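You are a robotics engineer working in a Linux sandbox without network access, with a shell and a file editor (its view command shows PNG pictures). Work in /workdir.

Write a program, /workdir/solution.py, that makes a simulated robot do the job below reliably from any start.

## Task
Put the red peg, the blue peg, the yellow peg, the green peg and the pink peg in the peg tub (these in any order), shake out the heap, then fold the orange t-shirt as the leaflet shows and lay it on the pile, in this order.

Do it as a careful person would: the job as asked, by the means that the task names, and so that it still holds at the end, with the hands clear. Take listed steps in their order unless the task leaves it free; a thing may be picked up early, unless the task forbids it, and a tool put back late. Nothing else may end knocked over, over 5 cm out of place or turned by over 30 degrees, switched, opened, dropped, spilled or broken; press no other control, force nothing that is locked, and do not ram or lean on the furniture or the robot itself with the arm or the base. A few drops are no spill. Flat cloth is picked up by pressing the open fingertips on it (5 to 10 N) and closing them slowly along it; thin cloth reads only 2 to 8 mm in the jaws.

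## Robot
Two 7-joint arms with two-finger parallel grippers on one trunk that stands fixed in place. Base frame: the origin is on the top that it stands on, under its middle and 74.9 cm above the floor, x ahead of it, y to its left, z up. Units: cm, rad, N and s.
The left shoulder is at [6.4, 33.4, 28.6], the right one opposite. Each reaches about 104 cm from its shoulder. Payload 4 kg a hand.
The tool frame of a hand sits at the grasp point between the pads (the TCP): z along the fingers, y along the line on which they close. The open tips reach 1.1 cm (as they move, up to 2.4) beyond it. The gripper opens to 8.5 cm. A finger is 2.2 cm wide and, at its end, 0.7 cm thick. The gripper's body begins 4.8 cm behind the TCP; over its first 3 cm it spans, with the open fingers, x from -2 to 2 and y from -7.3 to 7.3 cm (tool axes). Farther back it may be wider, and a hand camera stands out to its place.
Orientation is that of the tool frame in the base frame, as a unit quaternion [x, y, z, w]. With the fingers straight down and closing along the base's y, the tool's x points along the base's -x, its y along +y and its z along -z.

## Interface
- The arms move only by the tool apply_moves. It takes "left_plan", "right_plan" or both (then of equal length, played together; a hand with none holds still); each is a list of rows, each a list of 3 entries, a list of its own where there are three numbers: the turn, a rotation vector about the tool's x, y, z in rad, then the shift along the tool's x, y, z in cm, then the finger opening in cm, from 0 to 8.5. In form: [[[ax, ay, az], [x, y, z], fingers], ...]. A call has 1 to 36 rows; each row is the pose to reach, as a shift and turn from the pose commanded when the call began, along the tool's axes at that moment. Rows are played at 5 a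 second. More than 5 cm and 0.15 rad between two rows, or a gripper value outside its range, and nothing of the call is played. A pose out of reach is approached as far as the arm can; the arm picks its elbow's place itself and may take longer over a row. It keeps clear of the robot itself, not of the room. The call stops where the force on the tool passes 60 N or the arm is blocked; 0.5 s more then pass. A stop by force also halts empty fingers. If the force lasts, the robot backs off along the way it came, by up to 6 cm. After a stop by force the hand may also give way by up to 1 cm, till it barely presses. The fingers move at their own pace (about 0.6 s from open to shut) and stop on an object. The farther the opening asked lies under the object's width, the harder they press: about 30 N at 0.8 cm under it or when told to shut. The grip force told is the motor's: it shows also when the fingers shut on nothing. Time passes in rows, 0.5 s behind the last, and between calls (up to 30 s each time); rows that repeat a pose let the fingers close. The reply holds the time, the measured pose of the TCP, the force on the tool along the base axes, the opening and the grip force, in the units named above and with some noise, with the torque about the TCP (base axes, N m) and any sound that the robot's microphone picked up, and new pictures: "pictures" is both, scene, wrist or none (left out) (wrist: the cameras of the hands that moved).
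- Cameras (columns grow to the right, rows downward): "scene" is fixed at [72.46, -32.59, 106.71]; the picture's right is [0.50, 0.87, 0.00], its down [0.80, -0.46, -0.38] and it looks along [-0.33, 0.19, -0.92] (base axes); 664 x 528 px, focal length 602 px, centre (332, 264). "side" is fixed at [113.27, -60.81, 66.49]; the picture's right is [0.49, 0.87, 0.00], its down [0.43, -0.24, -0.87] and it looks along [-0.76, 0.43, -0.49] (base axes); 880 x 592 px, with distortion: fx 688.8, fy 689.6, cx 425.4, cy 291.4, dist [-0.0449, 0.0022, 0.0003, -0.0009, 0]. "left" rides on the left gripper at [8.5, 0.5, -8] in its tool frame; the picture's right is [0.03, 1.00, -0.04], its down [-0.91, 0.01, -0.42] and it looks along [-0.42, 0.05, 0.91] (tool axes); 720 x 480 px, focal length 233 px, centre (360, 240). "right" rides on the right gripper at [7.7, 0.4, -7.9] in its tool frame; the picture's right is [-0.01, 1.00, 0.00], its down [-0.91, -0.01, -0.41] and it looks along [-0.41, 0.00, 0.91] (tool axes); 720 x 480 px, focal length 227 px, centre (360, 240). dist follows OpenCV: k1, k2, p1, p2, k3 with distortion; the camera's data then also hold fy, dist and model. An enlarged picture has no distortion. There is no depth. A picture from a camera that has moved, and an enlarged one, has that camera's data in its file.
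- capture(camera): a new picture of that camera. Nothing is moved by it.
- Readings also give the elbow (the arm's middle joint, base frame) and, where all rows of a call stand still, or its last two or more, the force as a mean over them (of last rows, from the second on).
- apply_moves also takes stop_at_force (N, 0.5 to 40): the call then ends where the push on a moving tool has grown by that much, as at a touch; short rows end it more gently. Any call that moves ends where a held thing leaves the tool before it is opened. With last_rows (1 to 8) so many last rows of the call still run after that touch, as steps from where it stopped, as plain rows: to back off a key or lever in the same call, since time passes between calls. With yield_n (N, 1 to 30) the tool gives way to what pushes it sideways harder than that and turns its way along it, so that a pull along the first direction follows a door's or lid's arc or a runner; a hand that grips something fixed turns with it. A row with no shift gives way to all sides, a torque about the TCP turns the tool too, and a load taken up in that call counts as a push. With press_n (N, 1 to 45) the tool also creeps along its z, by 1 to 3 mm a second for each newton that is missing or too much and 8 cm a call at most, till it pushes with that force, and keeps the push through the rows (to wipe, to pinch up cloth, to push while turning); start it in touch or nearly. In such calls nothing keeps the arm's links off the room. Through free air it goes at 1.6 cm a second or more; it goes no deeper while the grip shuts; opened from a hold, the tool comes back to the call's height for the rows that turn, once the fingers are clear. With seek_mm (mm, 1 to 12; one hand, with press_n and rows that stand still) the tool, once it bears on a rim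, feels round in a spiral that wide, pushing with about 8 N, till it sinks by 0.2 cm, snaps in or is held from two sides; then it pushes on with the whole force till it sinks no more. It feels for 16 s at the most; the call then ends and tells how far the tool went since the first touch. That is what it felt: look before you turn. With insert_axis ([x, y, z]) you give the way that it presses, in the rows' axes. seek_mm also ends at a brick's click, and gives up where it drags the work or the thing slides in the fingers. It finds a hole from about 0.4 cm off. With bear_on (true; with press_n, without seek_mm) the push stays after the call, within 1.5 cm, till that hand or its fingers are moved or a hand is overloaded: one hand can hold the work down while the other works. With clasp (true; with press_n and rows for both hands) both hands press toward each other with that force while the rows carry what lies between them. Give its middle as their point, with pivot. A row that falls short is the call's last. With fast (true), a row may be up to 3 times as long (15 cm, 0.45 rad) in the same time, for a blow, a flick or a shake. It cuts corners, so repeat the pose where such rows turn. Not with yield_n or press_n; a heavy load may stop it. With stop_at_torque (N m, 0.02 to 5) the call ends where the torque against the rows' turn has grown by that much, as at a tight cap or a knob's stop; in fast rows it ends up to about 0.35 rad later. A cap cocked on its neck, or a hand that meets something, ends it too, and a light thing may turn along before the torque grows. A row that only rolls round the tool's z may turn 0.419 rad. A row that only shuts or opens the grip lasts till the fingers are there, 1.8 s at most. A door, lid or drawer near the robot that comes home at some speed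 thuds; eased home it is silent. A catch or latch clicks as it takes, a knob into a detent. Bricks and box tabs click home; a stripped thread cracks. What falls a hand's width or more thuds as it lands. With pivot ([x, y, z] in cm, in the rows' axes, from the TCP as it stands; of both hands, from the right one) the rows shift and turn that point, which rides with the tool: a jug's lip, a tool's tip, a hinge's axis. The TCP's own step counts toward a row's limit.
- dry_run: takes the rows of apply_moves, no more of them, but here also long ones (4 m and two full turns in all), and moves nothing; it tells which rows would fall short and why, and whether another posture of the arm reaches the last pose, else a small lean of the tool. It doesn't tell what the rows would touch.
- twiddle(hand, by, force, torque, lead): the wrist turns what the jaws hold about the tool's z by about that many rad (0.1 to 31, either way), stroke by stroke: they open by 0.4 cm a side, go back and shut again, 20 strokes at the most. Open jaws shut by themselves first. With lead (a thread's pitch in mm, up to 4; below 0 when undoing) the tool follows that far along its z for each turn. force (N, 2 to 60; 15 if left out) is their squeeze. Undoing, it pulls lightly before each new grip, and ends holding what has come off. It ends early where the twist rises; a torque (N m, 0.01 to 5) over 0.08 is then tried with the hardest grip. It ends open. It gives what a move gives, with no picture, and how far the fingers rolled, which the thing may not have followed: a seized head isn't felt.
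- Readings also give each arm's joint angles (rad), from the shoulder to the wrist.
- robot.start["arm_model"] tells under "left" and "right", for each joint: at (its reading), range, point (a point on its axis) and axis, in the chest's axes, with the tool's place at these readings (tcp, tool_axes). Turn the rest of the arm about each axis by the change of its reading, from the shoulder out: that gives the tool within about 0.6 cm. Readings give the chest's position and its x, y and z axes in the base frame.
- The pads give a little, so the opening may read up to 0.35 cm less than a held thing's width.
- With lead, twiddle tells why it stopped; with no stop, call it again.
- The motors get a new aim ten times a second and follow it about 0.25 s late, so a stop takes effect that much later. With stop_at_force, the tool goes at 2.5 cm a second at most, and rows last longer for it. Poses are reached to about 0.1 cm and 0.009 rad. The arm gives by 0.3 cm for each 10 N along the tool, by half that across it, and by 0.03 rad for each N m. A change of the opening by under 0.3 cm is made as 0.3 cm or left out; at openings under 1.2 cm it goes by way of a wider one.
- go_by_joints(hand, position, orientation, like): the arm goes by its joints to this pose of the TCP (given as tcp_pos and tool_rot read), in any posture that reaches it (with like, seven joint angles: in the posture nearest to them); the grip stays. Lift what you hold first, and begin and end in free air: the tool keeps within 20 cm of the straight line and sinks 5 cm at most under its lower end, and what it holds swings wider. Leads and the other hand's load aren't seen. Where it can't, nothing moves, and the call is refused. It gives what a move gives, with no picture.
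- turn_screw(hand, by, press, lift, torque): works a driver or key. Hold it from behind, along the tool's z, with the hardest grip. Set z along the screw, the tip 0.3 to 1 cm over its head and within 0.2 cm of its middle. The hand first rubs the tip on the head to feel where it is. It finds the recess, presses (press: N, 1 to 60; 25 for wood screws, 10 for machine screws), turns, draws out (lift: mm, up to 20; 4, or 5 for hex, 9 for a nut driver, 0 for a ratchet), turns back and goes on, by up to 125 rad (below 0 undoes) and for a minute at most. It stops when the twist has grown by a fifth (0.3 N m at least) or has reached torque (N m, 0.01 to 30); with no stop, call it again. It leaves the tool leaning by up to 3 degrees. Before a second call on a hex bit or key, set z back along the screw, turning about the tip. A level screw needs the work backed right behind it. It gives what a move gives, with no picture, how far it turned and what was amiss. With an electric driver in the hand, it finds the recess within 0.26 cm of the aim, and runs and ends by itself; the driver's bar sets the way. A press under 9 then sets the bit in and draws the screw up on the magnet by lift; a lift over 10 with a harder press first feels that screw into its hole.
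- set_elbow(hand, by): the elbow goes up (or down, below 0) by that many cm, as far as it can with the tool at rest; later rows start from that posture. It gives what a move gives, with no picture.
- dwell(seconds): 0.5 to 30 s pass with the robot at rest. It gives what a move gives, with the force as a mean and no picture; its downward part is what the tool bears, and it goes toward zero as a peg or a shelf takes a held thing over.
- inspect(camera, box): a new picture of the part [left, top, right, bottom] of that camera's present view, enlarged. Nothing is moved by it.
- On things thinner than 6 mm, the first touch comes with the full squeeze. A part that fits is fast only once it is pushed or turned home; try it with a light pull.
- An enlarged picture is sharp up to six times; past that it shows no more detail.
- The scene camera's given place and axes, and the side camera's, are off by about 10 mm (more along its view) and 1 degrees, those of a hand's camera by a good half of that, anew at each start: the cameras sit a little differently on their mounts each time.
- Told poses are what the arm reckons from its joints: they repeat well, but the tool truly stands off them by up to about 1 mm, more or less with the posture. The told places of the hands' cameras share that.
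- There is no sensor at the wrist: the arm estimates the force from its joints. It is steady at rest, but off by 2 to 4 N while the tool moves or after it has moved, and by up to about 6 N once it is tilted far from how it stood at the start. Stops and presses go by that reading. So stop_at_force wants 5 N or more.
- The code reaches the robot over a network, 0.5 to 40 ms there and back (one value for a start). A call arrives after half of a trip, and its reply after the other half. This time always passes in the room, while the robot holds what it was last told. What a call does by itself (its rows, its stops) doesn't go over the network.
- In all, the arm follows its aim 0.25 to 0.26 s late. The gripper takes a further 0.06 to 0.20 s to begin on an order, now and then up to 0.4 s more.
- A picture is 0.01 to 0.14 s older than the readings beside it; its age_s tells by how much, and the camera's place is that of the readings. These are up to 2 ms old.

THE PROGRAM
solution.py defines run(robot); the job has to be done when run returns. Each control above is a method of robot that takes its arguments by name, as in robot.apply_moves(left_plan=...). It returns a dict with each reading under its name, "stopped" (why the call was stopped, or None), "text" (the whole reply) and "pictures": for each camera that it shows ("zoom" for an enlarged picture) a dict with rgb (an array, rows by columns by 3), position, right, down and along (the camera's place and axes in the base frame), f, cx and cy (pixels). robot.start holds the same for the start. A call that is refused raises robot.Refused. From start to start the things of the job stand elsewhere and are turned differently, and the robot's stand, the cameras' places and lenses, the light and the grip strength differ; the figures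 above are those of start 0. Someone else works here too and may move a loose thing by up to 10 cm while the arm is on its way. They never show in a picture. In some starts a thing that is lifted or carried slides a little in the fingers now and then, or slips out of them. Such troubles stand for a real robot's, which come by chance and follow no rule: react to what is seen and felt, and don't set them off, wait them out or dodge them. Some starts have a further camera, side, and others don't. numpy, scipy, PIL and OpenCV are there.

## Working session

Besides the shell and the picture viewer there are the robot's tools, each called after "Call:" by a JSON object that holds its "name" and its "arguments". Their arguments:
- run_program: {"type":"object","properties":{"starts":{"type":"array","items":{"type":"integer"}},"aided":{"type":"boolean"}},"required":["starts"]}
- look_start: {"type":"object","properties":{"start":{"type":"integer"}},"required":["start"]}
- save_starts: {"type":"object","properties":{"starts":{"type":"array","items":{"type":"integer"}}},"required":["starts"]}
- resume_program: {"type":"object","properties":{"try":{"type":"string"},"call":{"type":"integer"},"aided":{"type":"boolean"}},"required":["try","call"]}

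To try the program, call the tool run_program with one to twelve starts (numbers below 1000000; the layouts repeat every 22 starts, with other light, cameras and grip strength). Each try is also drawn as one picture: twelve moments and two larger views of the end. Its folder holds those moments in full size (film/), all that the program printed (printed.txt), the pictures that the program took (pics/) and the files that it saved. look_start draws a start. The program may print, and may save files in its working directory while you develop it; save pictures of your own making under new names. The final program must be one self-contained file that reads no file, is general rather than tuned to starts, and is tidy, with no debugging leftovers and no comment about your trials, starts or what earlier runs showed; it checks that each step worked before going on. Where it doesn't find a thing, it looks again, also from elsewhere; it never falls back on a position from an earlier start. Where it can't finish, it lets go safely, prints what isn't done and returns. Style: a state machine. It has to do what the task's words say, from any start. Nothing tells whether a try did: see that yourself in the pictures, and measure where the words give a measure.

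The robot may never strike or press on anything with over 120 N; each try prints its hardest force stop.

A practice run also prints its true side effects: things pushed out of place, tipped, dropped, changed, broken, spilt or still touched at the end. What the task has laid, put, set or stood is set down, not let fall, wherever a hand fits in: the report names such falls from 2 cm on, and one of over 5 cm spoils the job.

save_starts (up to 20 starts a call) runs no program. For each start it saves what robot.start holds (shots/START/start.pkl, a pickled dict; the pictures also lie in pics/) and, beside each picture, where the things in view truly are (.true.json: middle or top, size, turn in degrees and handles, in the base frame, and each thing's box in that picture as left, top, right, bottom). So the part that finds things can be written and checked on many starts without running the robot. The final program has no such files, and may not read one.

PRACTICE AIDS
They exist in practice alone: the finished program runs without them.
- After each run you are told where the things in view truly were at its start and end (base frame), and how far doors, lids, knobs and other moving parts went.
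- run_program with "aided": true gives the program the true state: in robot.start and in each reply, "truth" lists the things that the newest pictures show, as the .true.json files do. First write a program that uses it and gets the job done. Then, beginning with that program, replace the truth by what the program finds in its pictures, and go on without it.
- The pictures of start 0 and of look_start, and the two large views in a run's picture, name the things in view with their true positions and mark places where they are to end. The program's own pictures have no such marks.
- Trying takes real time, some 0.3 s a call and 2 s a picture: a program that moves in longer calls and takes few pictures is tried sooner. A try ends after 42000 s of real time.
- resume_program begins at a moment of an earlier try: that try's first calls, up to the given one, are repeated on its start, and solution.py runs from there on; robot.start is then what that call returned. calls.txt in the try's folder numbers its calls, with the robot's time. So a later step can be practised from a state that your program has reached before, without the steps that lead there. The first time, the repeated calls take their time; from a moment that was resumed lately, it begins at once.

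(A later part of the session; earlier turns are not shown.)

```bash
cd /workdir && cat dev/src/25* dev/src/30*
```

```text
# ---------------------------------------------------------------- the things on the table

LEAFLET, LEAFLET_TOP, LEAFLET_RIDGE = (42.0, 19.3), 26.5, 3.7
PILE_BOARD, PILE, PILE_TOP, FULL_PILE_TOP = (26.0, 21.0), (22.9, 18.9), 5.1, 9.5
PEG_BOARD, BOARD_TOP = (32.0, 17.0), 0.9
TUB, TUB_FLOOR, TUB_TOP = (14.0, 11.0), 1.3, 4.5
PEG_LENGTH, PEG_TOP = 7.4, 1.2
# Each peg's hue, and by how much its colour stands out at the least.
PEG_COLOURS = {"red": (-3, 0.3), "pink": (27, 0.17), "blue": (130, 0.33), "green": (-148, 0.3), "yellow": (-84, 0.16)}
POSTS = ((0.0, 0.0), (6.0, 33.0), (6.0, -33.0))


def fit_rectangle(grid, inside, outside, size, angles):
    """The frame in which a rectangle best covers `inside` and is ringed by `outside`, and how well."""
    cells = np.rint(np.asarray(size)[::-1] / grid.cell / 2 - 0.5).astype(int) * 2 + 1
    wider = cells + 2 * round(2.0 / grid.cell)
    maps = np.dstack([inside, outside]).astype(np.float32)
    fits = []
    for angle in angles:
        turn = cv2.getRotationMatrix2D(tuple(grid.middle[::-1]), -math.degrees(angle - grid.frame.angle), 1)
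        turned = cv2.warpAffine(maps, turn, grid.shape[::-1])
        core, whole = (cv2.boxFilter(turned, -1, tuple(map(int, n)), normalize=False, borderType=cv2.BORDER_CONSTANT)
                       for n in (cells, wider))
        score = core[..., 0] / cells.prod() + 0.5 * (whole - core)[..., 1] / (wider.prod() - cells.prod())
        best = np.argwhere(score >= score.max() - 1e-3)
        best = best[norm(best - best[0]) * grid.cell < 4].mean(0)
        fits.append((Frame(Frame(grid.frame.origin, angle).world((best - grid.middle) * grid.cell), angle),
                     score.max() / 1.5))
    return max(fits, key=lambda fit: fit[1])


class Room:
    """The table and what stands on it."""

    def __init__(self):
        self.grid = Grid(Frame(np.array([45.0, 0.0]), 0.0), (190, 190), 1.0)
        self.table = -0.4
        self.top = np.ones(self.grid.shape, bool)
        self.bare = self.top
        self.leaflet = self.pile = self.board = self.tub = self.heap = None
        self.supposed = {}
        self.update()

    def survey(self, views):
        """Find the table's top, and each thing by the patch of the top that it hides in every view."""
        grid = self.grid

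        def share(test, height):
            tones = [view.sample(xyz(grid.xy, self.table + height)) for view in views]
            return sum(test(t) * is_lit(t) for t in tones) / np.maximum(sum(is_lit(t) for t in tones), 1)

        green = share(is_table, 0.0)
        parts = grid.blobs(grid.opened(green > 0.55, 2.0), 150)
        if not parts:
            return False
        joined = grid.blobs((grid.depth(np.any(parts, 0)) > -7) | grid.opened(green > 0.2, 2.0), 150)[0]
        self.top = grid.box(*grid.rectangle(np.any(parts, 0) & joined))
        self.bare = grid.opened(green > 0, 1.5) & self.top
        hidden = self.top & ~self.bare
        orange = hidden & (share(lambda tones: redness(tones) > 0.3, 2.0) > 0.7)
        heaps = grid.blobs(orange_cells(grid, share(redness, 2.0) * orange), 60)
        self.heap = grid.xy[heaps[0]].mean(0) if heaps else None
        pale, heap = share(is_pale, 3.5), heaps[0] if heaps else 0
        looks = {PEG_BOARD: 1 - 0.25 * pale, PILE_BOARD: 0.75 + 0.25 * pale, LEAFLET: 0.75 + 0.25 * pale}

        def explain(left, sizes):
            choices = [(0.0, {})]
            for size in sizes:
                frame, score = fit_rectangle(grid, left * looks[size], self.bare, size, np.radians(np.arange(0, 180, 4)))
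                if score > 0.6:
                    rest, frames = explain(left * ~grid.box(frame, size), sizes - {size})
                    choices.append((score + rest, {size: frame, **frames}))
            return max(choices, key=lambda choice: choice[0])

        self.board, self.pile, self.leaflet = map(explain(hidden * (1 - 0.5 * heap), set(looks))[1].get, looks)
        if self.leaflet and heaps:
            self.leaflet = self._fit_leaflet(views)
        if self.board:
            ends = [Frame(self.board.world((s * 10.0, 0)), self.board.angle + math.pi / 2) for s in (1, -1)]
            self.tub = max(ends, key=lambda end: pale[grid.box(end, TUB)].mean())
        self.update()
        return all(thing is not None for thing in (self.leaflet, self.pile, self.board, self.heap))

    def _fit_leaflet(self, views):
        """The frame, facing the heap, in which the table shows just outside the leaflet's edges and not within them."""
        edges = []
        for grown in (-0.5, 1.0):
            half = np.divide(LEAFLET, 2) + grown
            gable = np.array([(0, -half[1], 0), (0, LEAFLET_RIDGE, LEAFLET_TOP + grown), (0, half[1], 0)])
            near, far = (gable + (end * half[0], 0, self.table) for end in (-1, 1))
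            edges.extend(np.linspace(np.r_[near, near[:2], far[:2]], np.r_[far, near[1:], far[1:]], 12).reshape(-1, 3))
        edges, weights = np.array(edges), np.repeat([1.0, -1.0], len(edges) // 2)
        best = replace(self.leaflet, angle=self.leaflet.angle + math.pi * (self.leaflet.local(self.heap)[1] > 0))
        for step in (2.0, 0.6):
            frames = [Frame(best.world((u * step, v * step)), best.angle + deg(1.5 * turn * step))
                      for u, v, turn in itertools.product(range(-4, 5), range(-4, 5), range(-2, 3))]
            points = np.array([xyz(frame.world(edges[:, :2]), edges[:, 2]) for frame in frames])
            best = frames[np.argmin(sum(is_table(view.sample(points)) @ weights for view in views)
                                    + [0.1 * norm(frame.origin - self.leaflet.origin) for frame in frames])]
        return best

    @contextmanager
    def as_if(self, **frames):
        """Plan as if the pile, the board or the tub stood in these frames, or were not there where one is None."""
        before, self.supposed = self.supposed, {**self.supposed, **frames}
        self.update()
        try:
            yield
        finally:
            self.supposed = before
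            self.update()

    def update(self):
        """Work out the heights of things, the distances from them and the space left for cloth."""
        grid = self.grid
        pile, board, tub = (self.supposed.get(name, getattr(self, name)) for name in ("pile", "board", "tub"))
        self.floor = np.zeros(grid.shape)
        if board:
            self.floor[grid.box(board, PEG_BOARD)] = BOARD_TOP
        self.heights = np.zeros(grid.shape)
        if pile:
            self.heights[grid.box(pile, PILE_BOARD)] = BOARD_TOP
            self.heights[grid.box(pile, PILE)] = FULL_PILE_TOP
        if tub:
            self.heights[grid.box(tub, TUB)] = TUB_TOP
        if self.leaflet:
            side, half = self.leaflet.local(grid.xy)[..., 1], LEAFLET[1] / 2 + 1
            roof = np.interp(side, [-half, LEAFLET_RIDGE - 1, LEAFLET_RIDGE + 1, half], [1, LEAFLET_TOP, LEAFLET_TOP, 1])
            self.heights = np.where(grid.box(self.leaflet, np.add(LEAFLET, 1)), roof, self.heights)
        posts = np.min([norm(grid.xy - post) for post in POSTS], 0)
        self.clear = np.minimum(grid.depth(self.heights == 0), posts - 6.0)
        self.inland = grid.depth(self.top)
        self.levels = np.array([h for h in np.arange(2.0, LEAFLET_TOP + 1, 2.5) if (self.heights >= h).any()])
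        self.gaps = np.dstack([np.zeros(grid.shape + (0,))] + [over(grid.depth(self.heights < h), 0.5) for h in self.levels])

    def distance(self, points):
        """How far points are from the things on the table and from the trunk."""
        rise = over(points[..., 2:] - self.table - self.levels)
        things = np.hypot(self.grid.at(self.gaps, points), rise).min(-1, initial=99.0)
        return np.minimum(things, norm(points[..., :2]) - np.where(points[..., 2] < 14, 5.5, 3.5))

    def surface(self, xy):
        """The height of what cloth would lie on at these places."""
        tops = ((self.board, PEG_BOARD, BOARD_TOP), (self.pile, PILE_BOARD, BOARD_TOP), (self.pile, PILE, PILE_TOP))
        return self.table + np.max([top * (np.abs(frame.local(xy)) < np.add(size, 0.4) / 2).all(-1) for frame, size, top in tops], 0)

    def highest(self, xy, within):
        """The height of the tallest thing near any of these places."""
        near = self.grid.at(self.gaps, xy).reshape(-1, len(self.levels) or 1).min(0, initial=99.0) < within
        return self.table + max([0.0, *self.levels[near[:len(self.levels)]]])


def find_pile(view, room):
    """The pile's frame, pointing to its collar; None if it does not show."""
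    def cream_patches(grid):
        tones = view.sample(xyz(grid.xy, room.table + PILE_TOP - 0.8))
        cream = is_pale(tones) & (tones[..., 2] > -0.25) & room.grid.at(room.inland > -6, grid.xy)
        return tones, cream, grid.blobs(grid.opened(grid.closed(cream, 0.5), 3.0), 200)

    wide, fits = Grid(room.pile, (90, 90), 0.5), []
    taken = wide.box(room.leaflet, LEAFLET) | wide.box(room.board, PEG_BOARD)
    for patch in cream_patches(wide)[2]:
        grid = Grid(Frame(wide.xy[patch].mean(0), 0.0), (44, 44), 0.25)
        tones, cream, _ = cream_patches(grid)
        cream &= norm(tones[..., :2] - np.nanmedian(tones[wide.at(patch, grid.xy)], 0)[:2]) < 0.06
        frame = grid.frame
        for turns in (np.arange(-90, 90, 6), np.arange(-4, 5)):
            frame, score = fit_rectangle(grid, cream, ~cream, np.subtract(PILE, 1.2), frame.angle + np.radians(turns))
        shade = cv2.morphologyEx(cv2.GaussianBlur(np.nan_to_num(tones[..., 2]), (0, 0), 1.5), cv2.MORPH_BLACKHAT,
                                 np.ones((17, 17), np.uint8))
        if score > 0.75 and wide.area(patch) < 750 and wide.area(patch & taken) < 100:
            fits.append((score, max((replace(frame, angle=frame.angle + a) for a in (0, math.pi)),
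                                    key=lambda f: shade[grid.box(replace(f, origin=f.world((6.5, 0))), (7, 11))].mean())))
    return max(fits, key=lambda fit: fit[0], default=(0, None))[1]


def find_tub(view, room):
    """The tub's frame, along its longer side; None if it does not show."""
    grid = Grid(room.tub, (40, 40), 0.2)
    tones = view.sample(xyz(grid.xy, room.table + TUB_TOP))
    wood = ~is_table(tones) & is_lit(tones) & grid.box(room.board, PEG_BOARD) & ~grid.box(room.tub, TUB)
    if grid.area(wood) < 20:
        return None
    steel = is_pale(tones) & is_lit(tones) & (tones[..., 1] > np.percentile(tones[wood, 1], 30) + 0.11)
    steel = ndimage.binary_fill_holes(grid.closed(grid.opened(steel, 0.25), 0.8))
    unsure = ~steel & (~is_lit(tones) | (hue_and_strength(tones)[1] > 0.45))
    frame = room.tub
    for turns in (np.arange(-90, 90, 6), np.arange(-4, 5)):
        frame, score = fit_rectangle(grid, steel + 0.6 * unsure, ~steel, TUB, frame.angle + np.radians(turns))
    return frame if score > 0.8 else None


def find_board(view, room):
    """The peg board's frame, more exactly than the survey gave it."""
    grid = Grid(room.board, (56, 42), 0.2)
    tones = view.sample(xyz(grid.xy, room.table + BOARD_TOP))
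    wood, frame = ~is_table(tones) & (tones[..., 2] > -0.45), room.board
    for turns in (np.arange(-12, 13, 3), np.arange(-2, 2.1, 0.5)):
        frame, score = fit_rectangle(grid, wood | grid.box(room.tub, np.subtract(TUB, 2)), ~wood, PEG_BOARD,
                                     frame.angle + np.radians(turns))
    return frame if score > 0.75 else room.board


@dataclass
class Peg:
    colour: str
    frame: Frame
    foot: float
    length: float


def find_pegs(view, room, grid):
    """The best match outside the tub for each peg: a narrow patch that has more of its colour than what is round it."""
    tones = view.sample(xyz(grid.xy, room.table + 1.3))
    colours = np.nan_to_num(tones[..., :2] - WHITE).astype(np.float32)
    usable = (tones[..., 2] + np.maximum(over(tones[..., 0]), tones[..., 1]) > -0.75) & (room.grid.at(room.inland, grid.xy) > -2)
    usable &= ~grid.box(room.leaflet, LEAFLET) & ~grid.box(room.tub, TUB) & (norm(grid.xy - room.heap) > 14)
    wood = colours[usable & grid.box(room.board, PEG_BOARD)]
    wood = np.median(wood, 0) if len(wood) * grid.cell ** 2 > 40 else np.zeros(2)
    disc = cv2.getStructuringElement(cv2.MORPH_ELLIPSE, (round(1.8 / grid.cell) * 2 + 1,) * 2)
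    found = []
    for colour, (hue, least) in PEG_COLOURS.items():
        rise = cv2.morphologyEx(over(colours @ along(deg(hue)), over(wood @ along(deg(hue)))), cv2.MORPH_TOPHAT, disc)
        rise *= usable & (unit(colours) @ along(deg(hue)) > 0.7)
        for patch in grid.blobs(grid.closed(rise > 0.6 * least, 0.4), 2.5):
            peak = np.percentile(rise[patch], 85)
            blob = grid.blobs(grid.closed(patch & (rise > 0.45 * peak), 0.4), 0)[0]
            frame, size = grid.rectangle(blob)
            tone = np.median(colours[patch & (rise >= peak)], 0)
            off = abs(wrap(angle_of(tone) - deg(hue)))
            fits = 3.5 < size[0] < 9.8 and 0.8 < size[1] < 3.6 and room.grid.at(room.top, frame.origin)
            if fits and peak > least and off < deg(30):
                spread = grid.xy[blob] - grid.xy[blob].mean(0)
                frame.angle = float(angle_of(np.linalg.eigh(spread.T @ spread)[1][:, 1]))
                frame.origin = frame.world((0, frame.local(grid.xy[grid.convex(blob)].mean(0))[1]))
                levels = room.surface(frame.world([(-3, 0), (0, 0), (3, 0)]))
                foot = float(max(levels[1], levels[::2].mean()))
                scale = (view.position[2] - foot - 0.6 * PEG_TOP) / (view.position[2] - room.table - 1.3)
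                frame.origin = view.position[:2] + (frame.origin - view.position[:2]) * scale
                doubt = abs(size[0] - PEG_LENGTH) + 5 * off + 2 * abs(math.log(norm(tone) / (0.42 if colour == "pink" else 0.75)))
                found.append((doubt, Peg(colour, frame, foot, size[0])))
    pegs = {}
    for _, peg in sorted(found, key=lambda match: match[0]):
        if peg.colour not in pegs and all((np.abs(p.frame.local(peg.frame.origin)) > (3, 1)).any() for p in pegs.values()):
            pegs[peg.colour] = peg
    return pegs


def peg_grip(peg, others, room):
    """Where along a peg to grip it, how wide, and from what level, so that the fingers come down on nothing else."""
    grips = []
    for shift, opening in itertools.product(np.arange(-3.0, 3.1, 0.75), (4.0, 3.0)):
        beside = np.linspace(0.9, opening / 2 + 1.0, 4)
        fingers = peg.frame.world(list(itertools.product(shift + np.array([-1.4, 0, 1.4]), np.r_[beside, -beside])))
        level = max(peg.foot, room.surface(fingers).max())
        things = [(room.tub, TUB)] + [(other.frame, (PEG_LENGTH, 1.9)) for other in others]
        blocked = sum((np.abs(frame.local(fingers)) < np.divide(size, 2)).all(-1).sum() for frame, size in things)
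        blocked += 3 * over(10.5, norm(peg.frame.world((shift, 0)) - POSTS).min())
        grips.append((4 * (level - peg.foot) + 0.5 * abs(shift) + 0.6 * (opening < 4) + 0.7 * blocked, shift, opening, level))
    return min(grips)[1:]


# ---------------------------------------------------------------- the shirt

# The flat shirt in its own frame: from the middle of the hem toward the collar, and to the left.
HEM, ARMPIT, LOWER_CUFF, CUFF, SHOULDER_TIP, NECK = (
    np.array(p) for p in ((0, 15.6), (25.3, 15.6), (24.2, 18.3), (33.3, 23.0), (37.8, 15.4), (41.8, 5.4)))
MIRROR = np.array([1.0, -1.0])
HALF_OUTLINE = np.array([HEM, ARMPIT, LOWER_CUFF, CUFF, SHOULDER_TIP, (39.8, 9.0), NECK, (40.3, 2.0)])
OUTLINE = np.concatenate([HALF_OUTLINE, HALF_OUTLINE[::-1] * MIRROR])
BODY = np.array([HEM, SHOULDER_TIP, SHOULDER_TIP * MIRROR, HEM * MIRROR])
DIAGONAL = 51.0


def walk(polygon, step):
    """Points at even steps round a polygon, and the way inward from each."""
    closed = np.r_[polygon, polygon[:1]]
    gone = np.r_[0, np.cumsum(norm(np.diff(closed, axis=0)))]
    points = np.stack([np.interp(np.arange(0, gone[-1], step), gone, c) for c in closed.T], -1)
    forward = unit(np.roll(points, -1, 0) - np.roll(points, 1, 0))
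    return points, across(forward) * np.sign((across(points) * forward).sum())


RIM, RIM_INWARD = walk(OUTLINE, 1.0)
RIM_STITCHED = (RIM[:, 0] < 0.1) | (np.abs(RIM[:, 1]) > LOWER_CUFF[1]) & (RIM[:, 0] < CUFF[0])


@dataclass
class Spot:
    """A place to pinch the cloth, and the way into the cloth from there."""
    at: np.ndarray
    inward: np.ndarray
    opening: float = 4.2
    slack: float = deg(90)
    thickness: float = 0.0      # how high the pressed cloth holds the fingers
    least: float = 0.0          # how thick the pinch has to be to hold all layers

    @property
    def bite(self):
        """Where the fingers meet."""
        return self.at + 0.3 * self.opening * self.inward


class Shirt:
    """The shirt as it lies in one view."""

    def __init__(self, view, room, grid, height=0.5):
        self.grid = grid
        self.tones = view.sample(xyz(grid.xy, room.table + height))
        hue, strength = hue_and_strength(self.tones)
        allowed = room.grid.at((room.heights <= FULL_PILE_TOP) & (room.inland > -0.5), grid.xy)
        if room.leaflet:
            allowed &= ~grid.box(room.leaflet, np.subtract(LEAFLET, 3))
        orange = grid.opened(orange_cells(grid, redness(self.tones) * allowed), 0.3)
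        yellow = (np.abs(hue + 78) < 20) & (strength > 0.45) & (self.tones[..., 2] > -0.3) & allowed
        parts = grid.blobs(grid.closed(orange, 0.5), 60)
        self.found = bool(parts)
        if self.found:
            self.sun = yellow & grid.closed(parts[0], 4.0)
            self.mask = ndimage.binary_fill_holes(grid.blobs(grid.closed(parts[0] | self.sun, 0.5), 60)[0])
            self.points, self.face_up = grid.xy[self.mask], grid.area(self.sun) > 3
            self.centre, self.area = self.points.mean(0), grid.area(self.mask)
            edge = cv2.findContours(self.mask.astype(np.uint8), cv2.RETR_EXTERNAL, cv2.CHAIN_APPROX_NONE)[0][0]
            self.outline = grid.place(edge[:, 0, ::-1])

    def stitching(self, points, inward):
        """How clearly a line of stitches runs beside the outline at each of its points, from 0 to 1."""
        depths, beside = np.arange(0.5, 2.5, 0.1), np.arange(-1.5, 1.6, 0.25)
        patch = points[:, None, None] + depths[:, None, None] * inward[:, None, None] + beside[:, None] * across(inward)[:, None, None]
        light = ndimage.uniform_filter1d(np.nan_to_num(self.grid.at(self.tones[..., 2], patch)).mean(2), 3, 0, mode="wrap")
        groove = np.minimum(light[:, :-8], light[:, 8:]) - light[:, 4:-4]
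        return np.clip((groove.max(1) - 0.025) / 0.035, 0, 1) * (np.ptp(light, axis=1) < 0.22)

    def match(self):
        """The frame in which the flat shirt's rim follows the most of this outline, and how well at each point."""
        points, inward = walk(ndimage.gaussian_filter1d(self.outline, 3, 0, mode="wrap"), 1.0)
        stitched, grid = self.stitching(points, inward), Grid(Frame(self.centre, 0.0), (90, 90), 0.5)
        nearest = cKDTree(points).query(grid.xy)[1]
        angle = (angle_of(inward[::3])[:, None] - angle_of(RIM_INWARD)).ravel()

        def turned(local):
            return local[..., :1] * along(angle)[:, None] + local[..., 1:] * across(along(angle))[:, None]

        origin = np.repeat(points[::3], len(RIM), 0) - turned(np.tile(RIM, (len(points[::3]), 1))[:, None])[:, 0]
        for spread, count in ((1.5, 300), (1.2, 100), (1.0, 30), (0.9, 10), (0.9, 1)):
            arm = turned(RIM)
            near = grid.at(nearest, origin[:, None] + arm)
            gap = points[near] - origin[:, None] - arm
            follows = np.exp(-0.5 * (norm(gap) / spread) ** 2) * over((inward[near] * turned(RIM_INWARD)).sum(-1)) ** 4
            astray = norm(origin + 21 * along(angle) - self.centre)
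            score = (follows * np.where(RIM_STITCHED, 0.5 + 1.5 * stitched[near], 1 - 0.6 * stitched[near])).sum(1) - astray
            best = np.argsort(-score)[:count]
            normal, weight = inward[near[best]], follows[best]
            slopes = np.dstack([normal, (across(arm[best]) * normal).sum(-1)])
            step = np.linalg.solve(np.einsum("hn,hni,hnj->hij", weight, slopes, slopes) + np.eye(3),
                                   np.einsum("hn,hni->hi", weight * (gap[best] * normal).sum(-1), slopes)[..., None])[..., 0]
            origin, angle = origin[best] + step[:, :2], angle[best] + step[:, 2]
        return Frame(origin[0], float(angle[0])), weight[0]

    def spot(self, point, inset=1.6):
        """A pinch a little way in from a point of the outline."""
        inward = unit(self.points[norm(self.points - point) < 5].mean(0) - point)
        return Spot(point + inset * inward, inward)

    def farthest(self, point):
        return self.outline[np.argmax(norm(self.outline - point))]

    def nearest(self, point):
        return self.outline[np.argmin(norm(self.outline - point))]

    def collar(self, frame):
        """The two tips of the collar, in the shirt's frame."""
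        local = frame.local(self.outline)
        return np.array([local[np.argmax(local[:, 0] - 0.05 * (local[:, 1] - side * NECK[1]) ** 2)] for side in (1, -1)])

    def covers(self, frame, ahead, left):
        """The share of a stretch of a frame that lies under the cloth."""
        return self.grid.at(self.mask, frame.world(list(itertools.product(range(*ahead), range(*left))))).mean()

    def outermost(self, direction):
        return self.outline[np.argmax(self.outline @ direction)]

    def corners(self, frame, angle):
        """The outermost points at that angle to the left and to the right of a frame's direction."""
        return np.array([self.outermost(along(frame.angle + side * angle)) for side in (1, -1)])

    def edge(self, start, direction):
        """Where the cloth ends on the way from a point within it."""
        ray = start + np.arange(0, 40, 0.1)[:, None] * direction
        return ray[np.argmin(self.grid.at(self.mask, ray))]

    def rear_corner(self, frame, side):
        """The point of the edge behind a frame that lies a finger's width in from its left (1) or right (-1) end."""
        rear = frame.local(self.edge(frame.origin, -frame.ahead))[0]
        half = side * frame.local(self.edge(frame.world((rear + 3.5, 0)), side * frame.left))[1]
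        return self.edge(frame.world((rear + 3.5, side * np.clip(half - 1.7, 5.8, 7.6))), -frame.ahead)

    def rectangle(self, angle):
        """The rectangle that follows the straight parts of the outline, pointing about that way, and its size."""
        frame = Frame(self.centre, angle + wrap(self.grid.rectangle(self.mask)[0].angle - angle, math.pi / 2))
        for _ in range(2):
            spans = np.linspace(-0.33, 0.33, 9)[:, None] * np.ptp(frame.local(self.outline), axis=0)
            left, right = (frame.local([self.edge(frame.world((v, 0)), s * frame.left) for v in spans[:, 0]]) for s in (1, -1))
            top, bottom = (frame.local([self.edge(frame.world((0, u)), s * frame.ahead) for u in spans[:, 1]]) for s in (1, -1))
            high, low = np.array([top[:, 0].max(), left[:, 1].mean()]), np.array([bottom[:, 0].mean(), right[:, 1].mean()])
            frame = Frame(frame.world((high + low) / 2), frame.angle + np.polyfit(*(left + right).T, 1)[0])
        return frame, high - low

    def sticks_out(self, frame, size):
        """How far the cloth stands out beyond a rectangle."""
        return (np.abs(frame.local(self.outline)) - size / 2).max()


class Places:
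    """Many frames on the table, so that the costs of all can be worked out at once."""

    def __init__(self, origin, angle):
        self.origin, self.angle = np.reshape(origin, (-1, 2)), np.ravel(angle)
        self.ahead = along(self.angle)

    @classmethod
    def roomy(cls, room, outline):
        """The frames within reach in which cloth of this outline has the most room."""
        xy = room.grid.xy[::2, ::2][((room.clear > 0) & (room.inland > 0))[::2, ::2]]
        xy = xy[(xy[:, 0] > 0) & (norm(xy) < 96)]
        every = cls(np.repeat(xy, 36, 0), np.tile(np.radians(np.arange(0, 360, 10)), len(xy)))
        cost = every.crowding(room, outline) + sum(every.one_hand(point) for point in outline[::len(outline) // 4])
        best = np.argsort(cost)[:4000]
        return cls(every.origin[best], every.angle[best])

    def at(self, local, height=0.0):
        return xyz(self.origin + local[0] * self.ahead + local[1] * across(self.ahead), height)

    def crowding(self, room, outline, overhang=0.0):
        """The cost of too little room for this outline, as if the table were wider by `overhang`."""
        trouble = 0.2 * over(3.0, room.clear) ** 2 + 0.2 * over(2.5, room.inland + overhang) ** 2 + 0.4 * room.floor
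        trouble += 0.03 * over(7.0, np.minimum(room.clear, room.inland + overhang))
        rim = walk(outline, 5.0)[0]
        return sum(room.grid.at(trouble, self.at(p)) for p in [*rim, *(rim[::3] + rim.mean(0)) / 2, rim.mean(0)])

    def one_hand(self, *points):
        return np.min([sum(strain(hand, self.at(p)) for p in points) for hand in HANDS], 0)

    def two_hands(self, local, side, height=0.0):
        """The strain with the left hand at a local point, mirrored if `side` is -1, and the right one opposite."""
        return pair_strain(self.at((local[0], side * local[1]), height), self.at((local[0], -side * local[1]), height))

    def frame(self, k):
        return Frame(self.origin[k], float(self.angle[k]))

    def best(self, cost):
        return float(np.min(cost)), self.frame(np.argmin(cost))

    def few(self, cost, count):
        """The best frames that differ from each other, with their costs."""
        cost = np.array(cost, float)
        for _ in range(count):
            least, frame = self.best(cost)
            yield least, frame
            cost[norm(self.origin - frame.origin) / 7 + np.abs(wrap(self.angle - frame.angle)) / deg(28) < 1] += 1000
```

```bash
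cd /workdir && cat dev/src/35* dev/src/40*
```

```text
FOLDED, CARRY = (22.3, 18.0), 6.8
ANOTHER_LAY, CRAMPED = 3.0, 12.0


class Layout:
    """Where the shirt is best folded, and where the pile should stand while the shirt is laid on it.

    A side of 1 means that the left hand works on the left of the frame in question.
    """

    def __init__(self, room, pile):
        self.room, self.pile = room, pile
        self.stands = self.pile_stands(30)
        places = Places.roomy(room, OUTLINE)
        cost = self.folding(places) + places.crowding(room, OUTLINE)
        self.benches = {side: places.best(cost + places.two_hands(HEM, side) + places.two_hands((42, 14), side, 44))
                        for side in (1, -1)}
        self.cost, bench = min(self.benches.values(), key=lambda bench: bench[0])
        self.middle = bench.world((20, 0))

    def pile_stands(self, count, avoid=()):
        """Good places to slide the pile to without meeting certain points, with their cost and the hands' side there."""
        stands, sliding = self.pile.stands(avoid)
        laying = {side: sum(stands.two_hands((v, CARRY), side, z) for v, z in ((14, 30), (-9, 6))) for side in (1, -1)}
        return [(cost, stand, side) for side in laying for cost, stand in stands.few(sliding + 2 * laying[side], count)]

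    def in_the_way(self, stand, points):
        """How far the pile would run into these points (the last axis but one) on its way to a stand."""
        pile = self.room.pile
        frames = (stand, Frame((stand.origin + pile.origin) / 2, (stand.angle + pile.angle) / 2))
        depth = np.max([(np.add(PILE_BOARD, 5) / 2 - np.abs(f.local(points))).min(-1).max(-1) for f in frames], 0)
        return over(depth) * (not stand.near(pile))

    def folding(self, places, outline=OUTLINE):
        """The cost of folding the shirt in these frames and of taking it to the pile from there."""
        cost = places.crowding(self.room, outline)
        for point, mirror in itertools.product((HEM, SHOULDER_TIP), (1, MIRROR)):
            cost += 0.5 * places.one_hand(point * mirror, (point[0], 0))
        cost += sum(0.3 * over(5.0, self.room.grid.at(self.room.clear, places.at((45, left)))) ** 2 for left in (CARRY, -CARRY))
        cost += 2 * np.min([places.two_hands((1, 6), s) + places.two_hands((36, 6), s) for s in (1, -1)], 0)
        packet = np.stack([places.at(p)[:, :2] for p in itertools.product((18, 30, 42), (-10, 0, 10))], 1)
        lifting = {side: 2 * places.two_hands((20, CARRY), -side) for side in (1, -1)}
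        return cost + np.min([more + lifting[side] + 2 * self.in_the_way(stand, packet)
                              + 1.5 * np.abs(wrap(stand.angle + math.pi - places.angle)) for more, stand, side in self.stands], 0)

    def moving_on(self, places):
        """The cost of taking the shirt by its hem from these frames to a better one, and of folding it there."""
        return ANOTHER_LAY + np.min([places.two_hands(HEM, side) + cost for side, (cost, _) in self.benches.items()], 0)

    def spreading(self, places):
        return np.minimum(self.folding(places), self.moving_on(places))

# ---------------------------------------------------------------- handling cloth

@dataclass
class Fold:
    """A spot of the cloth, where and how high it is to be let go, and how far the open fingers then stroke on."""
    spot: Spot
    target: np.ndarray
    height: float
    stroke: float


class Cloth:
    """Pinches, lifts, shakes and lays cloth."""

    def __init__(self, arms, room):
        self.arms, self.room = arms, room

    def holds(self, hand, least=0.0):
        return self.arms.grip[hand] == 0 and self.arms.opening(hand) > max(least, 0.08)

    def check_held(self, hands):
        if not all(map(self.holds, hands)):
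            raise Trouble("the cloth left the fingers")

    def finger_levels(self, spot):
        """What each open finger would come down on at a spot; the tub counts as endlessly high."""
        corners = np.array([[spot.at + side * reach * spot.inward + edge * across(spot.inward) for edge in (-1.3, 1.3)
                             for reach in (spot.opening / 2, spot.opening / 2 + 1)] for side in (1, -1)])
        in_tub = (np.abs(self.room.tub.local(corners)) < np.add(TUB, 2) / 2).all(-1)
        return np.where(in_tub, np.inf, self.room.surface(corners)).max(1)

    def level_spot(self, spot, toward=None):
        """The spot, moved inward or toward a point as far as is needed for both fingers to stand on one level."""
        for shift in np.arange(0, 4.6, 0.5):
            moved = replace(spot, at=spot.at + shift * (spot.inward if toward is None else unit(toward - spot.at)))
            first, second = self.finger_levels(moved)
            if first == second < np.inf:
                any_way = (self.finger_levels(replace(moved, inward=across(spot.inward))) == first).all()
                return moved if any_way else replace(moved, slack=min(spot.slack, deg(15)))
        return spot

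    def over_spot(self, spot, height):
        level = min(self.finger_levels(spot).max(), self.room.table + PILE_TOP)
        return Way(xyz(spot.at, level + spot.thickness + height), spot.opening, float(angle_of(spot.inward)), spot.slack)

    def pinch(self, spots, then, clearance=12.0):
        """Press the open fingertips on each spot and close them along the cloth."""
        arms = self.arms
        presses = {hand: self.over_spot(spot, 0.15) for hand, spot in spots.items()}
        arms.travel({hand: self.over_spot(spot, 5.0) for hand, spot in spots.items()}, clearance,
                    {hand: [presses[hand]] + then[hand] for hand in spots})
        arms.go({hand: [way] for hand, way in presses.items()}, then, pace=(1.8, 0.1), hold=1)
        pressed = {hand: np.r_[spots[hand].at, max(way.at[2], arms.tip(hand)[2] - 0.3), arms.pose(hand)[3:]]
                   for hand, way in presses.items()}
        for attempt in range(3):
            shut = {}
            for hand, pose in pressed.items():
                jaws = across(along(pose[3]))
                slide = 0.3 * pose[6] * (jaws @ spots[hand].inward) * jaws
                shut[hand] = [pose + [*slide, -0.3, 0, 0, 0, -pose[6]]]
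            arms.play(shut)
            pressed = {hand: pose + [*(0.7 * spots[hand].inward), -0.12, 0, 0, 0, 0.5]
                       for hand, pose in pressed.items() if not self.holds(hand, spots[hand].least * (attempt < 2))}
            if not pressed:
                return
            if attempt < 2:
                arms.play({hand: [pose + [0, 0, 2, 0, 0, 0, 0]] * 3 + [pose] * 2 for hand, pose in pressed.items()})
        raise Trouble("the fingers closed on nothing")

    def let_go(self, hands, opening=4.0, strokes=None):
        """Open the fingers, stroke on with them to turn the pinched edge over if `strokes` tells so, and lift them."""
        arms = self.arms
        arms.nudge({hand: 0.1 * UP for hand in hands}, grip=opening)
        ends = {hand: Way(arms.tip(hand) + xyz(strokes[hand] if strokes else (0, 0), 0.0), opening, arms.pose(hand)[3] + math.pi / 2,
                          tilt=deg(63), cant=deg(56), lean=arms.pose(hand)[4:6]) for hand in hands}
        if strokes:
            arms.go({hand: [end] for hand, end in ends.items()}, pace=(1.6, 0.1))
        arms.go({hand: [replace(end, at=end.at + 7 * UP, slack=deg(15))] for hand, end in ends.items()})

    def swing(self, fold):
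        """The ways of a pinched edge as it is folded over; the last one is the end of the stroke."""
        spot, target, room = fold.spot, fold.target, self.room
        start, level, landing = spot.bite, room.surface(spot.at), room.surface(target) + fold.height
        t = np.array([0.17, 0.35, 0.55, 0.78, 1.0])
        share = 0.3 * (1 - np.cos(math.pi * t)) + 0.4 * t
        arc = xyz(start + share[:, None] * (target - start),
                  level + share * (landing - level) + (0.36 * norm(target - start) + 0.5) * np.sin(math.pi * t))
        return [Way(point, 0.0, float(angle_of(spot.inward)), min(spot.slack + deg(15), deg(90)), deg(56), deg(48), rigid=2.0)
                for point in (*arc, xyz(target + self.free_stroke(target, spot.inward, fold.stroke), landing))]

    def free_stroke(self, start, direction, most):
        """As much of a stroke as keeps the fingers off the things on the table."""
        lengths = np.arange(0, most + 0.1, 0.5)
        free = self.room.grid.at(self.room.clear, start[:2] + (lengths[:, None] + 2.0) * direction) > 2.0
        return lengths[np.logical_and.accumulate(free)].max(initial=0.0) * direction

    def folders(self, folds):
        """The cost of making these folds at once, and which hand is to make which."""
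        choices = []
        for hands in itertools.permutations(HANDS, len(folds)):
            ways = {hand: [self.over_spot(fold.spot, 0.0), *self.swing(fold)[2::3]] for hand, fold in zip(hands, folds)}
            choices.append((self.arms.cost(ways), dict(zip(hands, folds))))
        return min(choices, key=lambda choice: choice[0])

    def fold(self, folds):
        ways = {hand: self.swing(fold) for hand, fold in folds.items()}
        self.pinch({hand: fold.spot for hand, fold in folds.items()}, ways)
        self.lay(ways, 3.5, (3.2, 0.13))

    def lay(self, ways, opening, pace=STEADY):
        """Carry the cloth through all ways but the last, let go of it and stroke on to the last."""
        self.arms.go({hand: path[:-1] for hand, path in ways.items()}, {hand: path[-1:] for hand, path in ways.items()}, pace=pace)
        self.check_held(ways)
        self.let_go(ways, opening, {hand: path[-1].at - path[-2].at for hand, path in ways.items()})

    def line(self):
        """The middle of the two hands, the direction from the right to the left one, and their distance."""
        left, right = (self.arms.tip(hand) for hand in HANDS)
        return (left + right) / 2, float(angle_of(left - right)), float(norm(left - right))

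    @staticmethod
    def abreast(start, *stops):
        """Both hands' ways through stops given like `line`, with the arms never crossing."""
        stops = [np.r_[middle, math.pi / 2 + wrap(angle - math.pi / 2), span] for middle, angle, span in (start, *stops)]
        ways = {hand: [] for hand in HANDS}
        for a, b in zip(stops, stops[1:]):
            count = max(1, math.ceil(norm(b[:3] - a[:3]) / 22), math.ceil(abs(b[3] - a[3]) / deg(25)))
            for stop, hand in itertools.product(np.linspace(a, b, count + 1)[1:], HANDS):
                ways[hand].append(Way(stop[:3] + SIDE[hand] * xyz(along(stop[3]) * stop[4] / 2, 0.0), turn=(b[3] - a[3]) / count))
        return ways

    def stretch(self, widest):
        """Draw the hands apart till the cloth is taut."""
        middle, angle, span = self.line()
        if widest > span + 1:
            self.arms.go(self.abreast(self.line(), (middle, angle, widest)), pace=(1.2, 0.1), stop_at_force=6)
        self.check_held(HANDS)
        return self.line()[2] - 1.2

    def shake(self, hands, direction, size, times):
        beat = size * np.array([[*direction, -1.0], [*direction, -1.0], [0, 0, 0], [0, 0, 0]])
        self.arms.nudge({hand: np.tile(beat, (times, 1)) for hand in hands}, pace=(14.0, 0.44))
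        self.check_held(hands)


@dataclass
class Tray:
    """A board with a load, which is slid over the table between the flat sides of the shut fingers."""
    arms: Arms
    board: str                  # the names of its frame and of its load's in the room
    load: str
    size: tuple
    load_size: tuple
    top: float
    home: Frame = None
    came_from: Frame = None

    @property
    def frame(self):
        return getattr(self.arms.room, self.board)

    def things(self, frame):
        """The frames of the board and of its load with the board in that frame, or nowhere if it is None."""
        load = getattr(self.arms.room, self.load)
        load = frame and Frame(frame.world(self.frame.local(load.origin)), load.angle + frame.angle - self.frame.angle)
        return {self.load: load, self.board: frame}

    def holds(self):
        """The pairs of points, in the board's frame, at which the left and the right hand could clasp it."""
        for axis, side, offset in itertools.product((0, 1), (1, -1), (-1, 0, 1)):
            out, beside = np.eye(2)[axis], np.eye(2)[1 - axis]
            reach = offset * min(self.size[1 - axis] / 2 - 3.5, 9.5)
            yield reach * beside + np.outer([side, -side], out) * (self.size[axis] / 2 + 1.0)

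    def stands(self, avoid=()):
        """Places round the board's, and the cost of sliding it to each without meeting certain points."""
        x, y, turn = (a.ravel() for a in np.mgrid[-42:43:3, -42:43:3, -90:91:15])
        start, halfway, stands = (Places(self.frame.origin + s * np.c_[x, y], self.frame.angle + s * np.radians(turn)) if s
                                  else Places(self.frame.origin, self.frame.angle) for s in (0, 0.5, 1))
        outline, room = Frame(np.zeros(2), 0.0).corners(np.add(self.size, 4)), self.arms.room
        cost = 0.4 * np.min([sum(pair_strain(p.at(left + out * (left - right)), p.at(right + out * (right - left)))
                                 for p in (start, stands) for out in (0, 0.45)) for left, right in self.holds()], 0)
        with room.as_if(**self.things(None)):
            cost += 2 * sum(places.crowding(room, outline, 8.0) for places in (stands, halfway))
        cost += 0.3 * over(2.5, np.min([room.grid.at(room.inland, stands.at(corner)) for corner in outline], 0))
        cost += 10 * over(18.0, stands.origin[:, 0])
        for point, places in itertools.product(avoid, (stands, halfway)):
            offset = np.abs([((point - places.origin) * axis).sum(1) for axis in (places.ahead, across(places.ahead))])
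            cost += 100 * (offset.T < np.add(self.size, 5) / 2).all(1)
        return stands, np.where(np.hypot(x, y) + np.abs(turn) > 0, cost + 1.0 + 0.03 * np.hypot(x, y) + 0.025 * np.abs(turn), 0)

    def ways(self, hold, frames, gap=0.0, height=0.15):
        out, turns = unit(hold[0] - hold[1]), np.diff([frame.angle for frame in (frames[0], *frames)])
        return {hand: [Way(xyz(frame.world(point + SIDE[hand] * gap * out), self.arms.room.table + height), 0.0,
                           frame.angle + angle_of(out) + math.pi / 2, deg(15), deg(6), deg(56), turn=turn, lean=np.zeros(2),
                           beside=(self.things(frame)[self.load], self.load_size, self.top))
                       for frame, turn in zip(frames, turns)] for hand, point in zip(HANDS, hold)}

    def above(self, hold, frame):
        return {hand: replace(path[0], tilt=deg(42)) for hand, path in self.ways(hold, [frame], 2.0, 10.5).items()}

    def plan(self, goal):
        """The cost of sliding the board to a goal, the best hold for it and the frames on the way."""
        start, costs = self.frame, []
        shift, turn = goal.origin - start.origin, wrap(goal.angle - start.angle)
        frames = [Frame(start.origin + s * shift, start.angle + s * turn)
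                  for s in np.linspace(0, 1, 2 + int(max(abs(turn) / deg(16), norm(shift) / 15)))]
        likely = sorted(self.holds(), key=lambda hold: sum(pair_strain(*xyz(f.world(hold), 0.0)) for f in (start, goal)))
        with self.arms.room.as_if(**self.things(None)):
            for hold in likely[:4]:
                first, slide, last = self.above(hold, start), self.ways(hold, frames, 1.5), self.above(hold, frames[-1])
                costs.append(self.arms.plan({hand: [first[hand], *slide[hand], last[hand]] for hand in HANDS}, False)[1])
        return min(costs), likely[np.argmin(costs)], frames

    def slide(self, goal):
        arms = self.arms
        _, hold, frames = self.plan(goal)
        self.home, self.came_from = self.home or self.frame, self.frame
        beside, onward = self.ways(hold, frames[:1], 1.8), self.ways(hold, frames, 0.7)
        with arms.room.as_if(**self.things(None)):
            arms.travel(self.above(hold, self.frame), 16.0, {hand: beside[hand] + onward[hand] for hand in HANDS})
            arms.go({hand: beside[hand] + onward[hand][:1] for hand in HANDS}, onward, pace=GENTLE)
            poses = arms.plan(onward)[0]
            arms.nudge({hand: np.zeros((6, 3)) for hand in HANDS}, clasp=True, press_n=10)
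            clasped = self.feel(hold, self.frame.angle)
            try:
                if clasped:
                    arms.play({hand: [arms.pose(hand)] * 3 + list(poses[hand][1:]) for hand in HANDS}, (2.0, 0.08),
                              clasp=True, press_n=12)
            finally:
                clasped = clasped and self.feel(hold, goal.angle)
            beside, above = self.ways(hold, [self.frame], 1.8), self.above(hold, self.frame)
            arms.go({hand: beside[hand] + [above[hand]] for hand in HANDS})
        if not clasped:
            raise Trouble("the hands did not hold the board")

    def feel(self, hold, angle):
        """Note where the board stands between the hands, turned to about that angle; returns whether they are on it."""
        left, right = ((tcp + 2.0 * axes[:, 2])[:2] for tcp, axes in map(self.arms.tool, HANDS))
        angle += wrap(angle_of(left - right) - angle_of(hold[0] - hold[1]) - angle)
        vars(self.arms.room).update(self.things(Frame(Frame((left + right) / 2, angle).world(-hold.mean(0)), angle)))
        return abs(norm(left - right) - norm(hold[0] - hold[1])) < 1.8

    def is_home(self):
        return not self.home or self.frame.near(self.home, 2.5, deg(8))
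```

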